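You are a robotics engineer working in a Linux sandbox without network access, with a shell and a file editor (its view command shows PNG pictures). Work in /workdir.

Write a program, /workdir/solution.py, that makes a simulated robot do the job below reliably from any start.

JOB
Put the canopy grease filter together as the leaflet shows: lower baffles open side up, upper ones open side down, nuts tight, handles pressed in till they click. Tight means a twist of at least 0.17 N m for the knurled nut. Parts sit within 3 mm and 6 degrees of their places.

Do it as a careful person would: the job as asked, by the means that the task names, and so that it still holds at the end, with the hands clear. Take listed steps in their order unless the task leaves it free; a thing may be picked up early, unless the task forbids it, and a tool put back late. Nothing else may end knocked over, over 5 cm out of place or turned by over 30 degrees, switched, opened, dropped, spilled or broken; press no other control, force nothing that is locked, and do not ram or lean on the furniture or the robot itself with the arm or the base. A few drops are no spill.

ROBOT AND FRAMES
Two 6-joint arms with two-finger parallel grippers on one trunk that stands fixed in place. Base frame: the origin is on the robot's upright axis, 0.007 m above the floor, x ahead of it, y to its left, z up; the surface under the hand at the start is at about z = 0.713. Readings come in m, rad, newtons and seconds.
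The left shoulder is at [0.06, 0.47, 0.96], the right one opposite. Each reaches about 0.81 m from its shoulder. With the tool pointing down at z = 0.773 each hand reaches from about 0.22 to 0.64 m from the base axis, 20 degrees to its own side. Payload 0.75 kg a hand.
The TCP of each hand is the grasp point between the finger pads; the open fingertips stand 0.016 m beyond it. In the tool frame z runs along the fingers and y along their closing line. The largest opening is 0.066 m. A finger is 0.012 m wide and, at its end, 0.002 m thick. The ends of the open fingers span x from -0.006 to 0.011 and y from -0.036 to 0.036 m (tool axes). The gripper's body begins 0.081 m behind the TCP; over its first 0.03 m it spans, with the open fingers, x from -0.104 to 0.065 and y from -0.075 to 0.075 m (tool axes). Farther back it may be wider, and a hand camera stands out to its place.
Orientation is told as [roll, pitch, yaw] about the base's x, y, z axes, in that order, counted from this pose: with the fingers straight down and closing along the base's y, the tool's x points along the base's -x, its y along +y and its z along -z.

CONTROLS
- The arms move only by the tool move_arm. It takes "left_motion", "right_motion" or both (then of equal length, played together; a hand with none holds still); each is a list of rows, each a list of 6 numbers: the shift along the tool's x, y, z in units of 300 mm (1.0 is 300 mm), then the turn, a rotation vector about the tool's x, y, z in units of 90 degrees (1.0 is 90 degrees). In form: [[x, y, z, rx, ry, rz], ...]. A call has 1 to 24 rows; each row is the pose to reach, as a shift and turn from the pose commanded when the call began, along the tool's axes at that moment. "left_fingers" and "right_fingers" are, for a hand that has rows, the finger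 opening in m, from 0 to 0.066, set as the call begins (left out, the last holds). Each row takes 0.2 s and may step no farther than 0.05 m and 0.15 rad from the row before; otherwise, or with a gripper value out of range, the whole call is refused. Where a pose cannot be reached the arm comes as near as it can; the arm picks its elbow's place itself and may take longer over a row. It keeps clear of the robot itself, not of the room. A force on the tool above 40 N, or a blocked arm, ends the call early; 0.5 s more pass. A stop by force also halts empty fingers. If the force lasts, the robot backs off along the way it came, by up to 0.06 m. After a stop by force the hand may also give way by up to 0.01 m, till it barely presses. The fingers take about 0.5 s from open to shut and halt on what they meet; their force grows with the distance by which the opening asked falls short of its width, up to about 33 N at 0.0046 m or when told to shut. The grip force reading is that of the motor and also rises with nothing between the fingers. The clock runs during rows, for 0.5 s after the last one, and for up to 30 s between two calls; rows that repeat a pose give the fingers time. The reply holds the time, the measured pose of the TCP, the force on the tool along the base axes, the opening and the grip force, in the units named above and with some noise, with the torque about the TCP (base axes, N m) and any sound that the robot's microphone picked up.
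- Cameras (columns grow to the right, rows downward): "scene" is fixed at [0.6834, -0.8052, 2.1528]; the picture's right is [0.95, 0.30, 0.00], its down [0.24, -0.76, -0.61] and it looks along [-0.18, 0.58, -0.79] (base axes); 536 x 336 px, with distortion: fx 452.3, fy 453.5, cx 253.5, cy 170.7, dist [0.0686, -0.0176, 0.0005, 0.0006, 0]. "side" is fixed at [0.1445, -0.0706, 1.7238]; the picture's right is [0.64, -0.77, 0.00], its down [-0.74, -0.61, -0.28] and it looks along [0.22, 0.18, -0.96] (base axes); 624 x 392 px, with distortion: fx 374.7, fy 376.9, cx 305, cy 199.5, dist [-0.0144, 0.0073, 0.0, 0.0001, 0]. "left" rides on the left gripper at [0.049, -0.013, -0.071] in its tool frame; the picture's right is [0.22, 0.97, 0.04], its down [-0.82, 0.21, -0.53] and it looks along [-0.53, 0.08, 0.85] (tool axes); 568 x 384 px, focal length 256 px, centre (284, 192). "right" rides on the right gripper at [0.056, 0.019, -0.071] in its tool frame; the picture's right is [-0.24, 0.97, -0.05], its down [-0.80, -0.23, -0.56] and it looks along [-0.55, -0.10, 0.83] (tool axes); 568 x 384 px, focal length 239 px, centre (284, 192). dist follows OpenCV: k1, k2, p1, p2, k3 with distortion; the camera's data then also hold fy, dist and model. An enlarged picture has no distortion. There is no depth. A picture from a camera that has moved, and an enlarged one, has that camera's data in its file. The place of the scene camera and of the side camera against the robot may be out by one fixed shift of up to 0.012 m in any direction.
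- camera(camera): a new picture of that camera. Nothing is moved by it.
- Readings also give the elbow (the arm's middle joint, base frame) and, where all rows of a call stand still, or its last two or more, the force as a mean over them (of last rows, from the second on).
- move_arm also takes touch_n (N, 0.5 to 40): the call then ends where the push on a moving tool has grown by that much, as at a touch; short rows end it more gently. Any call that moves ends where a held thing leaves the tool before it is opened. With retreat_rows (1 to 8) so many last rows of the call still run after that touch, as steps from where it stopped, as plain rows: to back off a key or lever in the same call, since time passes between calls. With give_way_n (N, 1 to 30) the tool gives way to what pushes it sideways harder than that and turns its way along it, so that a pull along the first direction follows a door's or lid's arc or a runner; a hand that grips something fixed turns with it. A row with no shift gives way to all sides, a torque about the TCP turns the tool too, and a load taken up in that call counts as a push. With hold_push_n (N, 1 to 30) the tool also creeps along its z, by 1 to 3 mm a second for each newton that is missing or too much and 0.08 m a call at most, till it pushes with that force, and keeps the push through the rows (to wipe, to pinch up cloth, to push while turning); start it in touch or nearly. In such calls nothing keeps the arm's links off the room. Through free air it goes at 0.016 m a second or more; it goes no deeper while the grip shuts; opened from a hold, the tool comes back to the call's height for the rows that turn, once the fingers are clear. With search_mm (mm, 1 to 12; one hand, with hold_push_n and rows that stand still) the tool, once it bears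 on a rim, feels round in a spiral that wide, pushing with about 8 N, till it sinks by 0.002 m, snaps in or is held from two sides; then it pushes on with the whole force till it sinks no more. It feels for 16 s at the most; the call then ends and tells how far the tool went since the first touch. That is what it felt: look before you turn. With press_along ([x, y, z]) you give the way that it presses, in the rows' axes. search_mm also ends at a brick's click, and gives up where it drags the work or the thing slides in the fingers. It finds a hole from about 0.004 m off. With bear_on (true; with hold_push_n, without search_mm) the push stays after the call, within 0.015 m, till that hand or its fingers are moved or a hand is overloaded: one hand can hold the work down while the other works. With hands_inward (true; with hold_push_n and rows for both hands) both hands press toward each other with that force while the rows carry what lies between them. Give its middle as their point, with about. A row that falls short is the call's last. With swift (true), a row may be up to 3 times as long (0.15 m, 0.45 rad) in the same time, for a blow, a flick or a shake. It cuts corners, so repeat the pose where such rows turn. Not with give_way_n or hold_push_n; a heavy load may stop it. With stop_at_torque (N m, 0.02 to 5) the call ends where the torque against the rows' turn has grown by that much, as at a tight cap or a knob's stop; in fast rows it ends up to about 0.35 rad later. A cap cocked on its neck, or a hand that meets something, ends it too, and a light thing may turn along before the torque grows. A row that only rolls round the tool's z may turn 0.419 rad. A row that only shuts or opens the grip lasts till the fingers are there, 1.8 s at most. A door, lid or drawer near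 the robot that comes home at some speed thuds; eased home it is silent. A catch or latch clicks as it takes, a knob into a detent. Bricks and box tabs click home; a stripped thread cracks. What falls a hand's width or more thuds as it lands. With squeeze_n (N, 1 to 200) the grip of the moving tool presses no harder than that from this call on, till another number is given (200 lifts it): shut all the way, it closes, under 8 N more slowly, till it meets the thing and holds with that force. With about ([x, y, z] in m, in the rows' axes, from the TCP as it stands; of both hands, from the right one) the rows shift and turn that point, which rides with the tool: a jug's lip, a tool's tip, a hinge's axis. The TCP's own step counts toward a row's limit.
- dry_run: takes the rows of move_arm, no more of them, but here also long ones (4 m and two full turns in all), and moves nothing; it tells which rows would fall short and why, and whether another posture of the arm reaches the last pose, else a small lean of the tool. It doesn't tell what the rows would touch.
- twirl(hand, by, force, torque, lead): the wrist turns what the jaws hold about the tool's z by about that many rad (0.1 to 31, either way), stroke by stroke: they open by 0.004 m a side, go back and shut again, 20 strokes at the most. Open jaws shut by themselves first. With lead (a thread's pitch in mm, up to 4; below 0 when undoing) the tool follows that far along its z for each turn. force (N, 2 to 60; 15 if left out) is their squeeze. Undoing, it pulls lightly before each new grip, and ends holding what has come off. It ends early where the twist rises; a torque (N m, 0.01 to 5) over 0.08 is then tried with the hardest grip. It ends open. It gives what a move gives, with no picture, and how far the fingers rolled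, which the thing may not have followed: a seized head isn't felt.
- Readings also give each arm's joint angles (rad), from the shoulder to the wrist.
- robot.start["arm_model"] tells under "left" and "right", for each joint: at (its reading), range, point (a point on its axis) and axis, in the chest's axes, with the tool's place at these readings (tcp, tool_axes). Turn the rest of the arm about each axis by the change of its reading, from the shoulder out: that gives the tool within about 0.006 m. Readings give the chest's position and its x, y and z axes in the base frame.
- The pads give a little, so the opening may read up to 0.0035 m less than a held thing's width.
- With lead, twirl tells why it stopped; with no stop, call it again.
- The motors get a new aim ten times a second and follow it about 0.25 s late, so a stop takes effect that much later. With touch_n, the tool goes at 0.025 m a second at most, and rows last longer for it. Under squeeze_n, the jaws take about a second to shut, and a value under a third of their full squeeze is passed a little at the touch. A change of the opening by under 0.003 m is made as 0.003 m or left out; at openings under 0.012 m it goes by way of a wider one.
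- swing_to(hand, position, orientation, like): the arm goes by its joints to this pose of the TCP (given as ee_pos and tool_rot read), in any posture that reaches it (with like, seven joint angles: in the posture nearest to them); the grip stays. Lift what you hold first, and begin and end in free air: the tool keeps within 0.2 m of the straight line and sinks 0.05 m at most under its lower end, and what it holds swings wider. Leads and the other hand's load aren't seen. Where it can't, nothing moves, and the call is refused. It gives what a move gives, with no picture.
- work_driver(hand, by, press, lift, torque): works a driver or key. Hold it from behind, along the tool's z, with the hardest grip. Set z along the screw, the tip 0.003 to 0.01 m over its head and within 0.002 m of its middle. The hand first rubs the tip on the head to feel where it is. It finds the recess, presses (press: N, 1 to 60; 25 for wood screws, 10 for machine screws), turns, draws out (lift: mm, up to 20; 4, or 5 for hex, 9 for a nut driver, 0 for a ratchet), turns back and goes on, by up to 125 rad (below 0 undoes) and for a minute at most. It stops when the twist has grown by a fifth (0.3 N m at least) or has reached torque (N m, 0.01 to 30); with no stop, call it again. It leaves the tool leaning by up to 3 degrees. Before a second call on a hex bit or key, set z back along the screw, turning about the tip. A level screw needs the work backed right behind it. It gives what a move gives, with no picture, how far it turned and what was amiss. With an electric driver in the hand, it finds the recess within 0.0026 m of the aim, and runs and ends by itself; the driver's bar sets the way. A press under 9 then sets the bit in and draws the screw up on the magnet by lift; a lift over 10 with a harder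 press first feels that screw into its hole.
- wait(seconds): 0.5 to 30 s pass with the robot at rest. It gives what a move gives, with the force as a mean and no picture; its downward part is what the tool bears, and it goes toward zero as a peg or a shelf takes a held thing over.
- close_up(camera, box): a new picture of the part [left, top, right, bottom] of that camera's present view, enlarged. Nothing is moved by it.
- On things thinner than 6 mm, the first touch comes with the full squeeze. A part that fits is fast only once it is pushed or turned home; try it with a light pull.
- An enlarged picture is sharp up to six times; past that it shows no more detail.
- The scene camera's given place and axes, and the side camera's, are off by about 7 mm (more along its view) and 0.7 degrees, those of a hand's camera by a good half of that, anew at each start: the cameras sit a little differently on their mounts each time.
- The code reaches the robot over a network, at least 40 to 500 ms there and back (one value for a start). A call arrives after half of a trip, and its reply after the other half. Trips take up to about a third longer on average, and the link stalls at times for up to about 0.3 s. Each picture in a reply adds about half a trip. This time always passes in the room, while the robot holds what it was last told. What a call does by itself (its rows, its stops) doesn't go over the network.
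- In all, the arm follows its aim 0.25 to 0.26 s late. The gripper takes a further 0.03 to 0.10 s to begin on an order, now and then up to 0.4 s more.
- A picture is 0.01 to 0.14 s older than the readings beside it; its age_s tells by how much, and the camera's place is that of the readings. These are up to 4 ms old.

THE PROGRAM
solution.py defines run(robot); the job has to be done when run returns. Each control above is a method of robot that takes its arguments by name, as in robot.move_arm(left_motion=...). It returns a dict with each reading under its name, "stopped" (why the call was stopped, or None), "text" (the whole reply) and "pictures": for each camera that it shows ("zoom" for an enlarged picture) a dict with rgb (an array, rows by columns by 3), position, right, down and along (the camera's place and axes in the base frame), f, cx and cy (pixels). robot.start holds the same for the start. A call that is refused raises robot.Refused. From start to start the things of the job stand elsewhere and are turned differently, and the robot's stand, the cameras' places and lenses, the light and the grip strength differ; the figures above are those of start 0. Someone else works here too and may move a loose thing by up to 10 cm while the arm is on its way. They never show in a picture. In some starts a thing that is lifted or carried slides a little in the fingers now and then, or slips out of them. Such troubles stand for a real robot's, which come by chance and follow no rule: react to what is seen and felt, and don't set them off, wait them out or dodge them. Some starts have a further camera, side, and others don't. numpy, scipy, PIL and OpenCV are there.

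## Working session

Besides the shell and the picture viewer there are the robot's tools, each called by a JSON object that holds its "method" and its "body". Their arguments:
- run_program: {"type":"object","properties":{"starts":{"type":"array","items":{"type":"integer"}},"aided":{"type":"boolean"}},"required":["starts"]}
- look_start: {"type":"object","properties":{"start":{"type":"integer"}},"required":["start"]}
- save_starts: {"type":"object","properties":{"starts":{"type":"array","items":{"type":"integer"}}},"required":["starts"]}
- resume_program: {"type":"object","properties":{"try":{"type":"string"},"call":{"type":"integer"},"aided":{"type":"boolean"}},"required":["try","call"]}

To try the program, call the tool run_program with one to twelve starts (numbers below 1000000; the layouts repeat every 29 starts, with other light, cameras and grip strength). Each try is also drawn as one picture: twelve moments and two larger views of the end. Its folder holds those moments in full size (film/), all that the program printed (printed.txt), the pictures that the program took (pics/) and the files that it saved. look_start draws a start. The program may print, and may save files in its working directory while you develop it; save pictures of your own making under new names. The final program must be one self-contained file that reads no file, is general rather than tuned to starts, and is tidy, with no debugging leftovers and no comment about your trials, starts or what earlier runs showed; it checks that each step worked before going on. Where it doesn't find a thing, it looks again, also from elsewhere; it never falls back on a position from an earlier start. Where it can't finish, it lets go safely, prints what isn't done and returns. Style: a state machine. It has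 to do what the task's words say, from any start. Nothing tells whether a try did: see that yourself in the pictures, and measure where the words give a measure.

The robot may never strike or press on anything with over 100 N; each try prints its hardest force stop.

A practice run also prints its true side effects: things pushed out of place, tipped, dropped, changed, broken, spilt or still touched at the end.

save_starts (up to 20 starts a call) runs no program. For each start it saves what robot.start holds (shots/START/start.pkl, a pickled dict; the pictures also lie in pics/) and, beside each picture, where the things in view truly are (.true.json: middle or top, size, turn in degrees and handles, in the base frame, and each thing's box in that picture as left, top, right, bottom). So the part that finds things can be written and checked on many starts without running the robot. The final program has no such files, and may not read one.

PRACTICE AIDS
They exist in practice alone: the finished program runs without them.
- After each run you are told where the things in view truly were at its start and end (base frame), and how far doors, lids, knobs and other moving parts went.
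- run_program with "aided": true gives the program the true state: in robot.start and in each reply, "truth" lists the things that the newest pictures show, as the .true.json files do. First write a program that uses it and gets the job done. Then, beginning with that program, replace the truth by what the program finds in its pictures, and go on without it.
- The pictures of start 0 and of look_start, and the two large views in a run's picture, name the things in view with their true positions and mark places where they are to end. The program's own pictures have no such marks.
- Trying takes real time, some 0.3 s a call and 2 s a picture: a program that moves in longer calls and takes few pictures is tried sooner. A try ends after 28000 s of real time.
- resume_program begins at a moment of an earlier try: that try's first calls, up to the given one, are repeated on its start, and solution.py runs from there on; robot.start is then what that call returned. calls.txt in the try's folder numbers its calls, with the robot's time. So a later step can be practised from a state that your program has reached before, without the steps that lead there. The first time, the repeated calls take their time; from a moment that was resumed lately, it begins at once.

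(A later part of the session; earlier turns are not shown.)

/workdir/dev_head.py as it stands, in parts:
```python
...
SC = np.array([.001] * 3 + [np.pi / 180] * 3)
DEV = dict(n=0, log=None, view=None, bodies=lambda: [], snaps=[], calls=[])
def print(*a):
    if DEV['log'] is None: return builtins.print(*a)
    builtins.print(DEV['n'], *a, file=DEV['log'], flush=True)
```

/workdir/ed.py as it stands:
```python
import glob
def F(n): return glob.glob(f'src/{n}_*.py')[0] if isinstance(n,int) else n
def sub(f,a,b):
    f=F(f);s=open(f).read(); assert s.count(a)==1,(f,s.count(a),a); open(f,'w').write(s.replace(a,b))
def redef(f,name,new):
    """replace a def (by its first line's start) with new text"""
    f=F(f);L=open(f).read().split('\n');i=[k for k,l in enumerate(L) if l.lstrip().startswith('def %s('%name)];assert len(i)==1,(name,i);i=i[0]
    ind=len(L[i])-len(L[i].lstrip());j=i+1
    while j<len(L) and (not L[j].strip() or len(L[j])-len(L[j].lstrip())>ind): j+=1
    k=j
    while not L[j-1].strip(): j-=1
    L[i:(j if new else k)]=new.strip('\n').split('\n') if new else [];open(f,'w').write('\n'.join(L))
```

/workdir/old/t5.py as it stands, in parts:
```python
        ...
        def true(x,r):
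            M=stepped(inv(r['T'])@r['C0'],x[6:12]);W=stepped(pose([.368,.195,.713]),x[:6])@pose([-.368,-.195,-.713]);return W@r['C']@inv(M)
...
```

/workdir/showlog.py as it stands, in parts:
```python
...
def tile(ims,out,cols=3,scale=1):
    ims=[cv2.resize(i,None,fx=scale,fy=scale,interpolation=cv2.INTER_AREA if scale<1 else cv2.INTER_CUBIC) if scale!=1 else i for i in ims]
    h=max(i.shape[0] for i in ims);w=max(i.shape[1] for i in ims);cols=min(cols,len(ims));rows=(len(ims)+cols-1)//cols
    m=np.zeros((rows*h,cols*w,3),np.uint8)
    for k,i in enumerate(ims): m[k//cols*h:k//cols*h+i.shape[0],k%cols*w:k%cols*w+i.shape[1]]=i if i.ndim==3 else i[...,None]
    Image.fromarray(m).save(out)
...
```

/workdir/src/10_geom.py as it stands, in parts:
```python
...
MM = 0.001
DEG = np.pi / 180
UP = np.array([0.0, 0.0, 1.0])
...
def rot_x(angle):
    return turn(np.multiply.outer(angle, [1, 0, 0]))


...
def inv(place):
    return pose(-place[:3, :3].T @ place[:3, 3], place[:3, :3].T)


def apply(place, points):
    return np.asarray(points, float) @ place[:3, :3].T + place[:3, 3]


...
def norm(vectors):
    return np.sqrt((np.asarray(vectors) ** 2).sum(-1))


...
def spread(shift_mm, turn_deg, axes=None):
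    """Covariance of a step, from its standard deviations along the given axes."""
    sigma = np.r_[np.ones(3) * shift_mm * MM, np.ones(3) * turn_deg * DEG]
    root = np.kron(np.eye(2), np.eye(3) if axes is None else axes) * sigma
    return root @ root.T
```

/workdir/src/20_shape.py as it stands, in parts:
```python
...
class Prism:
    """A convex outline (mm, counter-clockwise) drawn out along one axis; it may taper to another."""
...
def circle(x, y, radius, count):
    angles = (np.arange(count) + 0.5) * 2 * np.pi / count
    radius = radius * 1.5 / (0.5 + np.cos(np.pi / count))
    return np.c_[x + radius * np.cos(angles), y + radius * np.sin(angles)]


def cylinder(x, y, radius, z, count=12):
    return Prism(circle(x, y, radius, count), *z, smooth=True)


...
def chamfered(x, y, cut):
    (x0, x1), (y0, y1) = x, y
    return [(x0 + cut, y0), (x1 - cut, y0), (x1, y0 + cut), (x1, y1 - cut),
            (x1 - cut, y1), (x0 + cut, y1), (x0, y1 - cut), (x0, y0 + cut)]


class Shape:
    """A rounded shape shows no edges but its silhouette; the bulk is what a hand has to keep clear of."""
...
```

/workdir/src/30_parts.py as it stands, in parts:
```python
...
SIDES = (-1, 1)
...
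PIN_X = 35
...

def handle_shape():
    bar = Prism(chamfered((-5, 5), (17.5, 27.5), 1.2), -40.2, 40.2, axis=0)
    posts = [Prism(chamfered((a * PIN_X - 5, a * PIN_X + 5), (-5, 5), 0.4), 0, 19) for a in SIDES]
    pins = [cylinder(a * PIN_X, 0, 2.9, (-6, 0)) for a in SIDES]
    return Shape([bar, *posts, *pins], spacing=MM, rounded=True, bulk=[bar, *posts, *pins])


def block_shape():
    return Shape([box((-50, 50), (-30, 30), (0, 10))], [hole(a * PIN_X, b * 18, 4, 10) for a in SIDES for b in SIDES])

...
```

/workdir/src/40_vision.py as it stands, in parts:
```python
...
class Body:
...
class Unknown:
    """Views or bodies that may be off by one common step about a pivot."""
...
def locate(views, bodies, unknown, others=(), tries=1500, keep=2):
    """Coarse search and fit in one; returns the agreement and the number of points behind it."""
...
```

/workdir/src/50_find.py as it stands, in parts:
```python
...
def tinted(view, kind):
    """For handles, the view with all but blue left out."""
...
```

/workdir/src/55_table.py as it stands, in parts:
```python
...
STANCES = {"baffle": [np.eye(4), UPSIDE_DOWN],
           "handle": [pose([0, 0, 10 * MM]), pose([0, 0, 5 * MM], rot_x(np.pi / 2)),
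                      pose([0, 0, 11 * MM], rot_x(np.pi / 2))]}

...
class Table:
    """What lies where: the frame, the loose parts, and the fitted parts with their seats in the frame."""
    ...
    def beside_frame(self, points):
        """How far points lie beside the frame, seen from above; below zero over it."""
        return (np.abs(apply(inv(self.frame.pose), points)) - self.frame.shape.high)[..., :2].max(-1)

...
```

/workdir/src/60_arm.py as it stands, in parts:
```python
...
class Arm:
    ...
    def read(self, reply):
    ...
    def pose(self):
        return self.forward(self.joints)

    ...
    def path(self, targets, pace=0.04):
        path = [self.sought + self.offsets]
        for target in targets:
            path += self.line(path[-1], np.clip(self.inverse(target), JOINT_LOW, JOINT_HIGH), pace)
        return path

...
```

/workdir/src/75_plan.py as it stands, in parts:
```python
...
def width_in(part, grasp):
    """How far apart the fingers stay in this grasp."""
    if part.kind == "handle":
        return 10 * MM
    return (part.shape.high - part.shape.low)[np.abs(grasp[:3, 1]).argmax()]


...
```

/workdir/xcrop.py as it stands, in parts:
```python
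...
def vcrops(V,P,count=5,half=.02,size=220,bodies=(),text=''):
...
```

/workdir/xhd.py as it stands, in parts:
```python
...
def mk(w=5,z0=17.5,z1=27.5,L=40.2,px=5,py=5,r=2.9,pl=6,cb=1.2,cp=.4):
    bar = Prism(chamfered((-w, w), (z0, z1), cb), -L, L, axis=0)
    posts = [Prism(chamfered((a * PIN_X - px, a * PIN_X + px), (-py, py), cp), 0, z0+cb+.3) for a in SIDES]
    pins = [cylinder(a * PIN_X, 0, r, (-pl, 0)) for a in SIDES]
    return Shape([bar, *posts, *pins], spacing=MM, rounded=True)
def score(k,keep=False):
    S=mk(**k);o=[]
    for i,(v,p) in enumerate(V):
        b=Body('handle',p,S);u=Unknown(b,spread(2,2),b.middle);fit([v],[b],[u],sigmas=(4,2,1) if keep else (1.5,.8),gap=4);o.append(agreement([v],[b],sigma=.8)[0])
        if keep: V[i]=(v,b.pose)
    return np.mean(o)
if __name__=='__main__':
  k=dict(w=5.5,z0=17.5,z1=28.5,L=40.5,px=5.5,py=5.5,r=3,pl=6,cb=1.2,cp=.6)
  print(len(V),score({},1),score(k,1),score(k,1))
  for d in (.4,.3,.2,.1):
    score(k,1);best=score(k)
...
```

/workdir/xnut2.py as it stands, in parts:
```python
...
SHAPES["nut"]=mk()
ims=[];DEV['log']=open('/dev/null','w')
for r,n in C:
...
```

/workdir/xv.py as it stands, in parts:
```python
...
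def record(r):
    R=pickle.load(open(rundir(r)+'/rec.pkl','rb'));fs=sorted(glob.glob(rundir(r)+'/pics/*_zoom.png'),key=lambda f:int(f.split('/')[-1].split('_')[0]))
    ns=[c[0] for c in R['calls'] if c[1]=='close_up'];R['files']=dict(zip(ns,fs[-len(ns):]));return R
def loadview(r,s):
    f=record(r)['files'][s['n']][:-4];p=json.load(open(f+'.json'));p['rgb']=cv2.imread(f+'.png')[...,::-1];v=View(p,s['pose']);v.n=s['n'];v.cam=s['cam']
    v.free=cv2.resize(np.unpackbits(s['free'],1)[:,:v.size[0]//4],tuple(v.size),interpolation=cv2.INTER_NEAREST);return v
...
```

View /workdir/tmp/a.png

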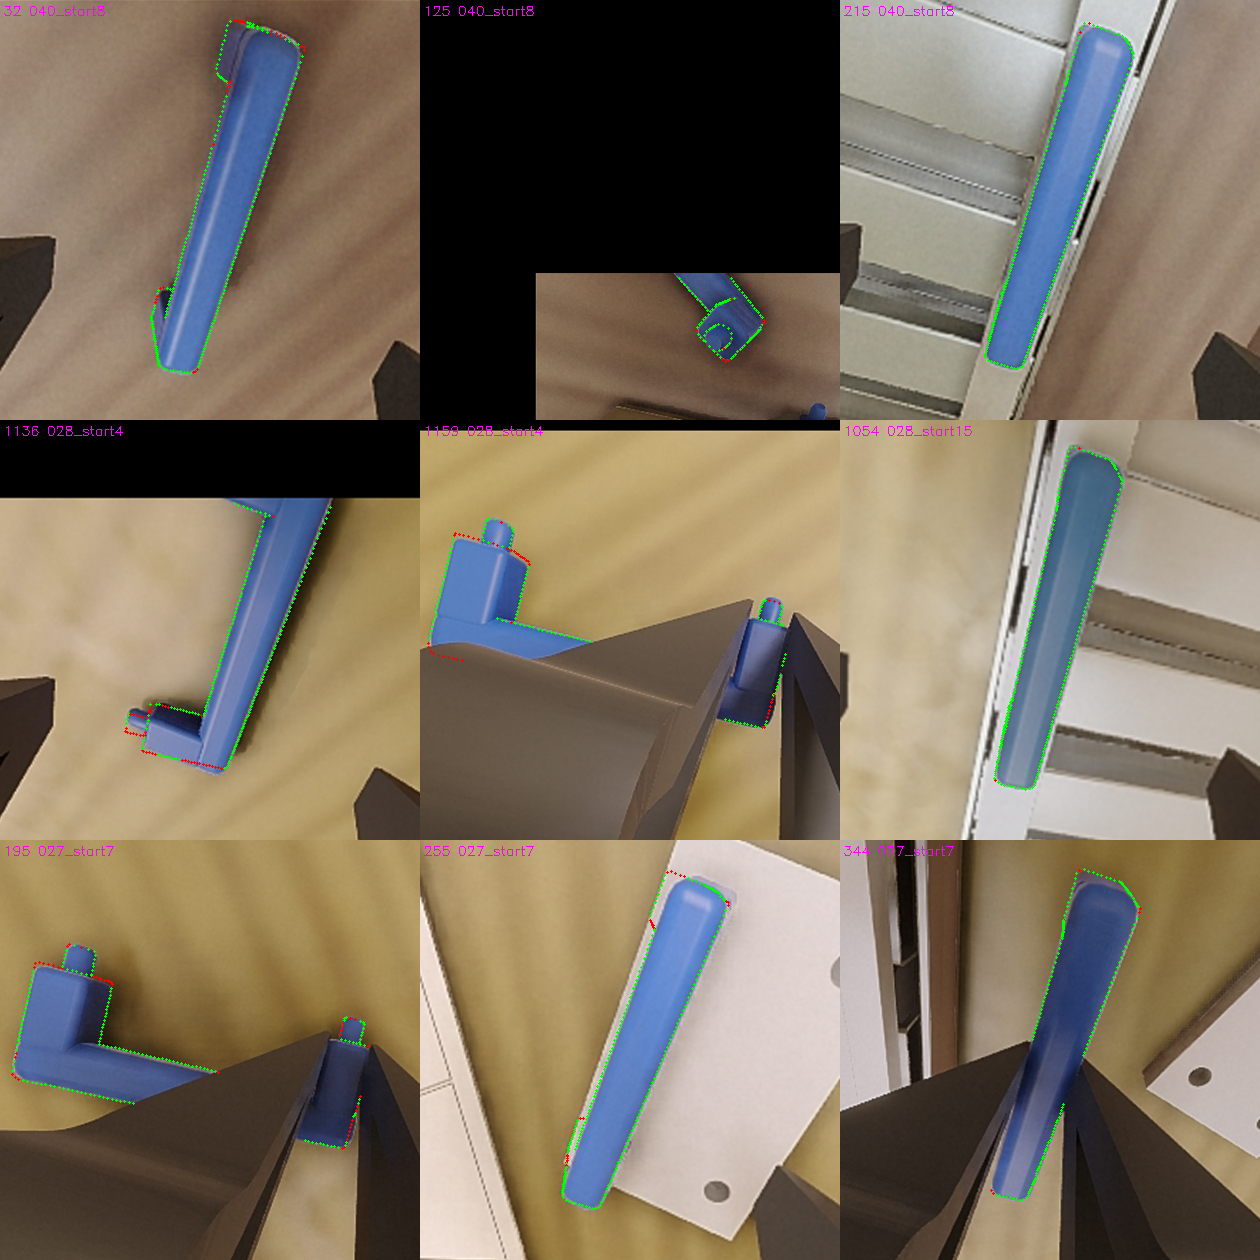

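```bash
cd /workdir && python - <<'EOF'
import json,glob
seen={}
for f in glob.glob('shots/*/pics/*.true.json')+glob.glob('shots/*/*.true.json'):
    d=json.load(open(f));d=d if isinstance(d,list) else d.get('things',d)
    for t in d:
        seen.setdefault(t.get('name'),set()).add(str(t.get('size')))
for k,v in seen.items(): print(k,sorted(v)[:4])
EOF
python - <<'EOF'
s=open('xhd.py').read()
a=s.index('def mk(');b=s.index('def score')
s=s[:a]+'''def mk(w=5,z0=17.5,z1=27.5,L=40.2,px=5,py=5,r=2.9,pl=6,cb=1.2,cp=.4,ce=1.5,pz=.1,ct=.6):
    outline, end = chamfered((-w, w), (z0, z1), cb), chamfered((ce - w, w - ce), (z0 + ce, z1 - ce), cb / 2)
    bar = [Prism(outline, ce - L, L - ce, 0), Prism(outline, L - ce, L, 0, taper=end), Prism(end, -L, ce - L, 0, taper=outline)]
    posts = [Prism(chamfered((a * PIN_X - px, a * PIN_X + px), (-py, py), cp), pz, z0+cb+.3) for a in SIDES]
    pins = [cylinder(a * PIN_X, 0, r, (ct-pl, pz)) for a in SIDES]+[Prism(circle(a*PIN_X,0,r-ct,12),-pl,ct-pl,taper=circle(a*PIN_X,0,r,12)) for a in SIDES]
    return Shape([*bar, *posts, *pins], spacing=MM, rounded=True)
'''+s[b:]
s=s.replace("k=dict(w=5.5,z0=17.5,z1=28.5,L=40.5,px=5.5,py=5.5,r=3,pl=6,cb=1.2,cp=.6)","k=dict(w=5.8,z0=16.5,z1=28.2,L=40.8,px=5.9,py=5.8,r=2.9,pl=6,cb=1.8,cp=.8,ce=1.6,pz=.5,ct=.6)").replace("(.4,.3,.2,.1)","(.4,.3,.3,.2,.2,.1)")
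open('xhd.py','w').write(s)
EOF
python xhd.py
```

```text
41 0.6002215345887982 0.6498938874395223 0.6830652759809706
{'w': 5.4, 'z0': 16.5, 'z1': 28.2, 'L': 41.2, 'px': 5.5, 'py': 5.8, 'r': 2.9, 'pl': 6.4, 'cb': 1.8, 'cp': 0.8, 'ce': 1.6, 'pz': 0.9, 'ct': 0.6} 0.742422444007189
{'w': 5.4, 'z0': 16.5, 'z1': 27.9, 'L': 41.5, 'px': 5.8, 'py': 5.5, 'r': 2.6, 'pl': 6.7, 'cb': 1.8, 'cp': 0.8, 'ce': 1.6, 'pz': 0.9, 'ct': 0.6} 0.7643402442760833
{'w': 5.4, 'z0': 16.5, 'z1': 27.9, 'L': 41.5, 'px': 5.8, 'py': 5.5, 'r': 2.6, 'pl': 6.7, 'cb': 1.8, 'cp': 0.8, 'ce': 1.6, 'pz': 0.9, 'ct': 0.6} 0.7722129676038525
{'w': 5.6, 'z0': 16.5, 'z1': 27.7, 'L': 41.5, 'px': 5.8, 'py': 5.5, 'r': 2.8, 'pl': 6.5, 'cb': 2.0, 'cp': 0.8, 'ce': 1.6, 'pz': 0.9, 'ct': 0.6} 0.7870372653777936
{'w': 5.6, 'z0': 16.5, 'z1': 27.9, 'L': 41.5, 'px': 5.8, 'py': 5.5, 'r': 2.8, 'pl': 6.7, 'cb': 2.2, 'cp': 0.8, 'ce': 1.8, 'pz': 0.9, 'ct': 0.8} 0.7926087545144462
{'w': 5.6, 'z0': 16.4, 'z1': 28.0, 'L': 41.4, 'px': 5.8, 'py': 5.6, 'r': 2.8, 'pl': 6.6, 'cb': 2.3, 'cp': 0.9, 'ce': 1.9, 'pz': 1.0, 'ct': 0.8} 0.8012308222654788
```

```bash
cd /workdir && cat > /tmp/p.py <<'EOF'
import sys; sys.path.insert(0,'.')
from ed import *
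redef(30,'handle_shape','''
def handle_shape():
    section, end = chamfered((-5.6, 5.6), (16.4, 28), 2.2), chamfered((-3.7, 3.7), (18.3, 26.1), 1.1)
    bar = [Prism(section, -39.4, 39.4, 0), Prism(section, 39.4, 41.3, 0, taper=end), Prism(end, -41.3, -39.4, 0, taper=section)]
    posts = [Prism(chamfered((a * PIN_X - 5.8, a * PIN_X + 5.8), (-5.6, 5.6), 0.9), 0.9, 19) for a in SIDES]
    pins = [cylinder(a * PIN_X, 0, 2.8, (-5.8, 0.9)) for a in SIDES]
    points = [Prism(circle(a * PIN_X, 0, 2, 12), -6.6, -5.8, taper=circle(a * PIN_X, 0, 2.8, 12)) for a in SIDES]
    return Shape(bar + posts + pins + points, spacing=MM, rounded=True, bulk=bar + posts + pins)
''')
sub(75,"        return 10 * MM\n","        return 11.4 * MM\n")
sub(55,"""pose([0, 0, 5 * MM], rot_x(np.pi / 2)),
                      pose([0, 0, 11 * MM], rot_x(np.pi / 2))""","""pose([0, 0, 5.7 * MM], rot_x(np.pi / 2)),
                      pose([0, 0, 11.5 * MM], rot_x(np.pi / 2))""")
EOF
python /tmp/p.py; cat > xhl.py <<'EOF'
from xcrop import *
DEV['log']=open('/dev/null','w')
def study(r,a,b):
    for s in record(r)['snaps']:
        if a<=s['n']<=b and s['tag']=='in':
            v=loadview(r,s);B=[Body(*x) for x in s['bodies']];h=min([x for x in B if x.kind=='handle'],key=lambda x:norm(x.middle-v.pose[:3,3]))
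            fr=B[0];A=[x for x in B if x is not h and Table(fr).beside_frame(x.middle)<0]
            def mis():
                e=apply(inv(fr.pose)@h.pose,[(-.035,0,-.0066),(.035,0,-.0066)]);e=e[np.argsort(e[:,1])];return (e-[(np.sign(e[0,0])*.085,k*.035,.043) for k in SIDES]).ravel()[[0,3,1,2,5]]/MM
            m0=mis();f0=fr.pose
            locate([v],A,Unknown(A,spread(1.5,.3)),[h],500);m1=mis()
            u=Unknown(h,spread(2,[5,2,2],h.pose[:3,:3]),h.middle);sh,_=locate([v,tinted(v,'handle')],[h],u,(),800)
            builtins.print(r[:3],s['n'],m0.round(1),m1.round(1),mis().round(1),'%.2f'%sh,'roll %.1f'%(h.pose[2,1]/DEG))
for a in sys.argv[1:]:
    r,n=a.split(':');study(r.replace('/','_start'),*map(int,n.split('-')))
EOF
python xhl.py 039/8:0-30 040/8:50-68 040/8:150-170 040/8:230-240 027/7:253-360
```

```text
039 21 [ 1.   1.1 -1.  -0.8 -1. ] [ 0.4  0.6 -1.1 -0.1 -0.3] [ 6.   6.9 -2.8  0.2 -1.6] 0.78 roll 11.3
039 23 [-0.2 -0.2 -0.4 -4.5 -4.5] [-0.6 -0.4 -0.4 -3.9 -4. ] [ 4.8  5.9 -2.2 -3.5 -5.5] 0.78 roll 10.8
040 50 [ 2.6  2.8 -0.2  0.5  0.2] [ 2.3  2.8 -0.7  0.7  0.3] [ 7.5  8.4 -2.1  0.9 -0.4] 0.77 roll 10.6
040 52 [1.1 1.  0.5 0.3 0.2] [ 1.   1.2 -0.1  0.5  0.3] [ 4.   4.7 -1.8  0.3 -1.7] 0.66 roll 6.1
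040 54 [ 1.2  1.6  0.4 -0.3 -0.3] [0.9 1.5 0.1 0.2 0.2] [ 6.   7.1 -1.4  0.8 -0.3] 0.76 roll 10.6
040 64 [ 0.8  0.8 -1.  -0.2 -0.2] [ 0.6  0.9 -1.6  0.3  0.2] [ 4.6  5.1 -2.9  0.5 -0.4] 0.66 roll 8.3
040 66 [ 1.   1.2 -0.5  0.   0.1] [ 0.7  1.1 -0.9  0.5  0.5] [ 3.5  4.9 -3.3  0.3 -2.9] 0.68 roll 5.8
040 68 [ 0.7  1.2  0.3 -0.2 -0.2] [ 0.4  1.2 -0.3  0.4  0.2] [ 5.5  6.8 -2.   0.8 -1. ] 0.77 roll 10.3
040 150 [ 0.8  0.7 -0.2 -0.6 -1. ] [ 0.5  0.5 -0.4 -0.8 -1. ] [-0.4  1.3 -0.3 -1.6 -1.7] 0.50 roll -0.5
040 152 [ 0.7  0.1 -0.1 -0.5 -0.7] [ 1.1  0.4 -0.5 -0.7 -0.8] [-0.1 -4.1 -0.8 -1.4 -2.8] 0.53 roll -1.9
040 154 [ 0.7 -0.1 -0.3 -0.1 -0.6] [ 0.9  0.  -0.4 -0.5 -0.9] [-0.2 -4.2 -0.7 -1.3 -2.9] 0.55 roll -1.6
040 164 [ 0.  -0.1 -1.8  1.9  1.5] [-0.  -0.2 -1.9  1.8  1.4] [-0.3 -2.9 -2.1  0.9 -0.8] 0.56 roll 0.4
040 166 [ 0.4 -0.1 -1.9  1.9  1.5] [ 0.3 -0.2 -2.   1.7  1.4] [-0.6 -2.9 -2.2  0.9 -0.8] 0.52 roll -1.8
040 168 [-0.1 -0.7 -1.6  1.9  1.5] [-0.2 -0.8 -1.8  1.8  1.4] [-0.8 -3.5 -1.9  1.  -0.8] 0.53 roll -1.4
040 232 [ 2.8  3.3 -0.9  1.8  1.3] [ 2.1  3.1 -2.1  1.8  1.7] [ 0.5  1.9 -2.2  0.8  1.5] 0.74 roll -2.3
040 234 [ 2.1  2.2 -0.2  1.4  0.9] [ 1.2  1.7 -1.3  1.4  1.3] [-0.2  0.8 -1.2 -0.4  1.6] 0.77 roll -2.0
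040 236 [-0.8 -0.7  0.9 -5.1 -5.1] [-1.2 -0.7  0.2 -5.3 -4.8] [-2.6 -1.5  0.3 -6.8 -4.4] 0.78 roll -2.9
027 271 [ 3.   3.7 -3.2  3.6 -0.1] [ 2.6  3.5 -3.4  4.5  0.9] [ 1.5  2.9 -0.2  0.3  0.1] 0.70 roll 0.2
027 273 [ 1.5  2.1 -3.3  2.9 -1. ] [ 1.1  2.  -3.3  4.   0.2] [-0.1  1.3 -0.2 -0.3 -0.9] 0.67 roll 0.6
027 275 [ 0.5  2.4 -3.4  2.8 -1. ] [-0.1  2.1 -3.5  3.6  0. ] [-1.7  1.  -0.3 -0.6 -0.7] 0.67 roll 1.7
027 285 [-0.7 -0.4 -1.6 -2.  -2.7] [-0.9 -0.3 -2.2 -1.5 -1.9] [-2.  -0.6  1.7 -6.5 -3. ] 0.68 roll 0.6
027 287 [-0.3 -0.1 -1.7 -2.  -3.1] [-0.6 -0.1 -2.4 -1.5 -2.2] [-1.4 -0.4  1.4 -6.3 -3.2] 0.67 roll 0.2
027 289 [-0.1 -0.2 -1.9 -1.7 -2.8] [-0.3 -0.  -2.4 -1.4 -2.1] [-1.  -0.1  1.5 -6.4 -3.2] 0.69 roll -0.0
027 299 [ 2.3  2.2 -1.4  4.   3. ] [ 1.9  2.1 -1.8  4.4  3.6] [ 1.   1.7  1.7 -0.1  2.7] 0.65 roll 0.0
027 301 [ 2.3  2.3 -0.6  2.7 -0.3] [ 2.1  2.4 -0.9  3.   0.2] [ 1.4  1.6  1.1 -0.8 -0.1] 0.67 roll -1.3
027 303 [-0.3  0.2 -0.6 -2.1 -4.9] [-0.5  0.2 -1.6 -1.2 -3.9] [-1.1 -0.5  0.4 -5.2 -4.3] 0.68 roll -1.0
027 313 [-1.2 -0.9 -1.2 -0.1 -2.8] [-1.1 -0.7 -1.3  0.3 -2.2] [-1.7 -1.8  0.7 -3.6 -2.5] 0.70 roll 0.7
027 315 [-1.2 -0.8 -1.  -0.  -2.7] [-1.1 -0.6 -1.2  0.4 -2.1] [-1.7 -1.5  0.9 -3.6 -2.6] 0.68 roll 0.8
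027 317 [-0.7 -0.3 -1.3  0.1 -2.7] [-0.7 -0.2 -1.5  0.3 -2.1] [-1.3 -1.4  0.6 -3.5 -2.4] 0.68 roll 0.6
027 353 [ 2.8  2.6  0.1 -0.1  0.1] [2.5 2.5 0.2 1.8 1.9] [ 3.5  3.8 -0.6  1.5  1.9] 0.63 roll 2.9
027 355 [ 0.4  0.5  0.2 -3.8 -3.1] [ 0.1  0.3  0.3 -2.  -1.4] [ 1.   1.4 -0.6 -2.4 -1.8] 0.64 roll 2.2
```

```bash
cd /workdir && cat > /tmp/c.py <<'EOF'
import sys; sys.path.insert(0,'.')
from xcrop import *
ims=[]
for r,ns in (('039_start8',(12,21,23)),('040_start8',(41,50,236)),('041_start8',(10,19,34))):
    for s in [s for s in record(r)['snaps'] if s['n'] in ns]:
            v=loadview(r,s);nuts=[Body(*b) for b in s['bodies'] if b[0]=='handle']
            b=min(nuts,key=lambda b:norm(b.middle-v.pose[:3,3]))
            ims+=[vcrops([v],b.middle+.01*UP,1,.055,560,[])[0][:,140:420]]
tile(ims,'tmp/a.png',5,1)
EOF
python /tmp/c.py
```

```text
(no output)
```

View /workdir/tmp/a.png

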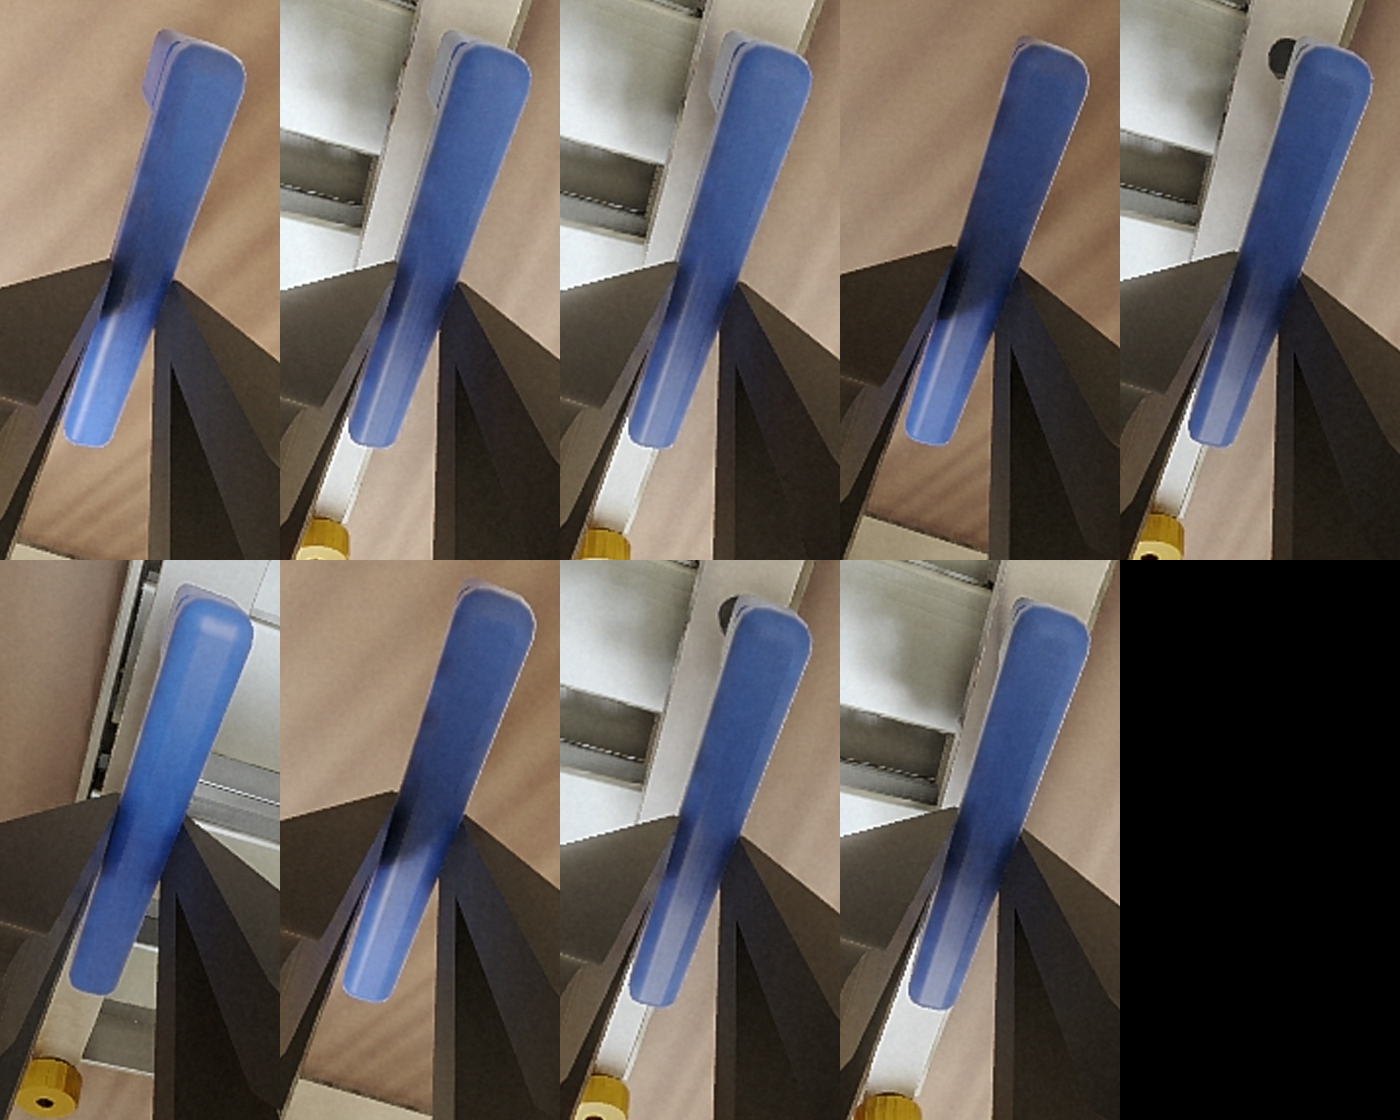

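```bash
cd /workdir && cat > /tmp/c.py <<'EOF'
import sys; sys.path.insert(0,'.')
from xcrop import *
ims=[]
for r,ns in (('040_start8',(141,150,164)),('028_start4',(1163,)),('028_start15',(1044,1045,1043,1042)),('027_start7',(213,212,211))):
    for s in [s for s in record(r)['snaps'] if s['n'] in ns][:3 if r[1]=='4' else 1]:
            v=loadview(r,s);nuts=[Body(*b) for b in s['bodies'] if b[0]=='handle']
            h=min(nuts,key=lambda b:norm(b.middle-v.pose[:3,3]));p=h.pose
            for vs in ([v,tinted(v,'handle')],[v]):
                h.pose=p;u=Unknown(h,spread(2,2),h.middle);sh,_=locate(vs,[h],u,(),800);print(r,s['n'],round(sh,2),u.total/SC)
            ims+=[vcrops([v],h.middle,1,.06,680,[h])[0][170:470]]
tile(ims,'tmp/a.png',2,1)
EOF
python /tmp/c.py
```

```text
040_start8 141 0.74 [ 0.24 -0.07 -0.9   0.07 -0.22 -0.32]
040_start8 141 0.84 [ 0.13  0.11  0.    0.62  0.54 -0.18]
040_start8 150 0.52 [-2.5   0.16 -1.35 -1.12  1.43  2.63]
040_start8 150 0.73 [ 0.52  0.06 -1.1   0.92  0.16 -1.59]
040_start8 164 0.53 [-1.56  0.33 -1.55 -1.13 -0.58  1.84]
040_start8 164 0.7 [ 0.53  0.1  -1.07  0.93  0.28 -1.67]
028_start4 1163 0.0 [0. 0. 0. 0. 0. 0.]
028_start4 1163 0.0 [0. 0. 0. 0. 0. 0.]
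028_start15 1042 0.56 [-2.94  0.65 -0.31  1.2   0.57 -2.44]
028_start15 1042 0.83 [-0.81  0.47  0.42  0.33  1.47  0.52]
```

View /workdir/tmp/a.png

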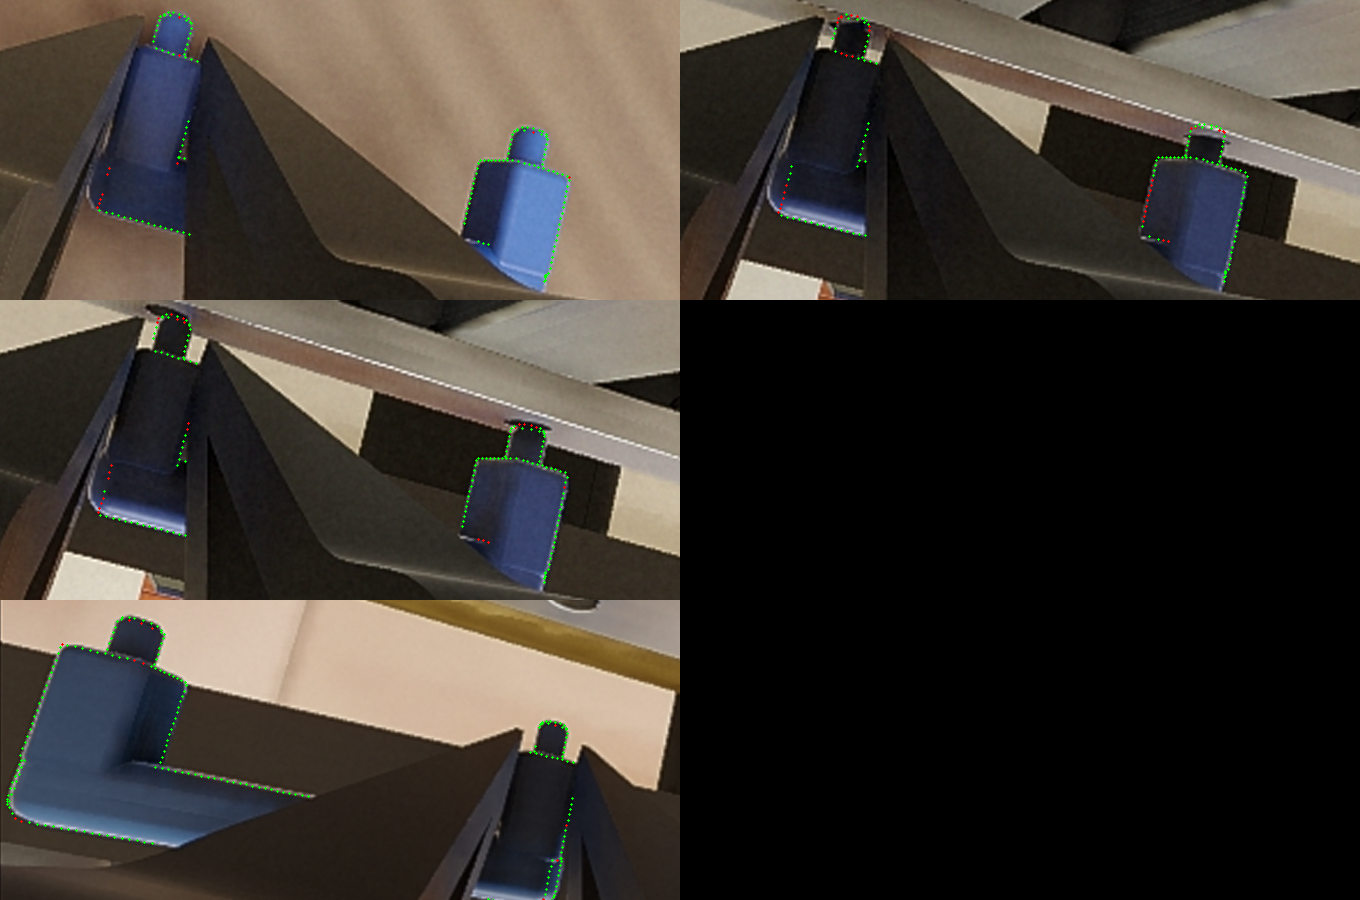

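```bash
cd /workdir && wc -l src/*.py && cat mk.sh && cat e5.py && cat ed.py
```

```text
   126 src/10_geom.py
   139 src/20_shape.py
    98 src/30_parts.py
   315 src/40_vision.py
   196 src/50_find.py
   288 src/55_table.py
   304 src/60_arm.py
   166 src/70_survey.py
   230 src/75_plan.py
   117 src/80_handle.py
   265 src/85_fit.py
   264 src/90_job.py
  2508 total
cat dev_head.py src/*.py dev_tail.py e0.py "$@" > solution.py
MORE = 1
def main(robot):
    J, state = begin(robot)
    J.__dict__.setdefault('setbacks', 0); J.__dict__.setdefault('moves', 0); J.views = J.views or []
    out = []; stop = len(J.table.fitted) + MORE if robot.start["t"] > 1 else 99
    while state:
        try: state = state()
        except (Trouble, robot.Refused) as t:
            out.append('%d %s' % (DEV['n'], ('DROP ' + J.part.kind) if 'slipped' in str(t) else str(t)[4:44])); state = J.after(t)
            if len(out) > 24 or J.setbacks > 7 or len(J.table.fitted) >= stop: state = J.report
        if len(J.table.fitted) >= stop and state and state.__name__ == 'choose': state = J.finish
        if state and state.__name__ in ('choose', 'review'): snap(); checkpoint(J, state)
    builtins.print('; '.join(out)); builtins.print('FITTED', len(J.table.fitted))
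import glob
def F(n): return glob.glob(f'src/{n}_*.py')[0] if isinstance(n,int) else n
def sub(f,a,b):
    f=F(f);s=open(f).read(); assert s.count(a)==1,(f,s.count(a),a); open(f,'w').write(s.replace(a,b))
def redef(f,name,new):
    """replace a def (by its first line's start) with new text"""
    f=F(f);L=open(f).read().split('\n');i=[k for k,l in enumerate(L) if l.lstrip().startswith('def %s('%name)];assert len(i)==1,(name,i);i=i[0]
    ind=len(L[i])-len(L[i].lstrip());j=i+1
    while j<len(L) and (not L[j].strip() or len(L[j])-len(L[j].lstrip())>ind): j+=1
    k=j
    while not L[j-1].strip(): j-=1
    L[i:(j if new else k)]=new.strip('\n').split('\n') if new else [];open(f,'w').write('\n'.join(L))
```

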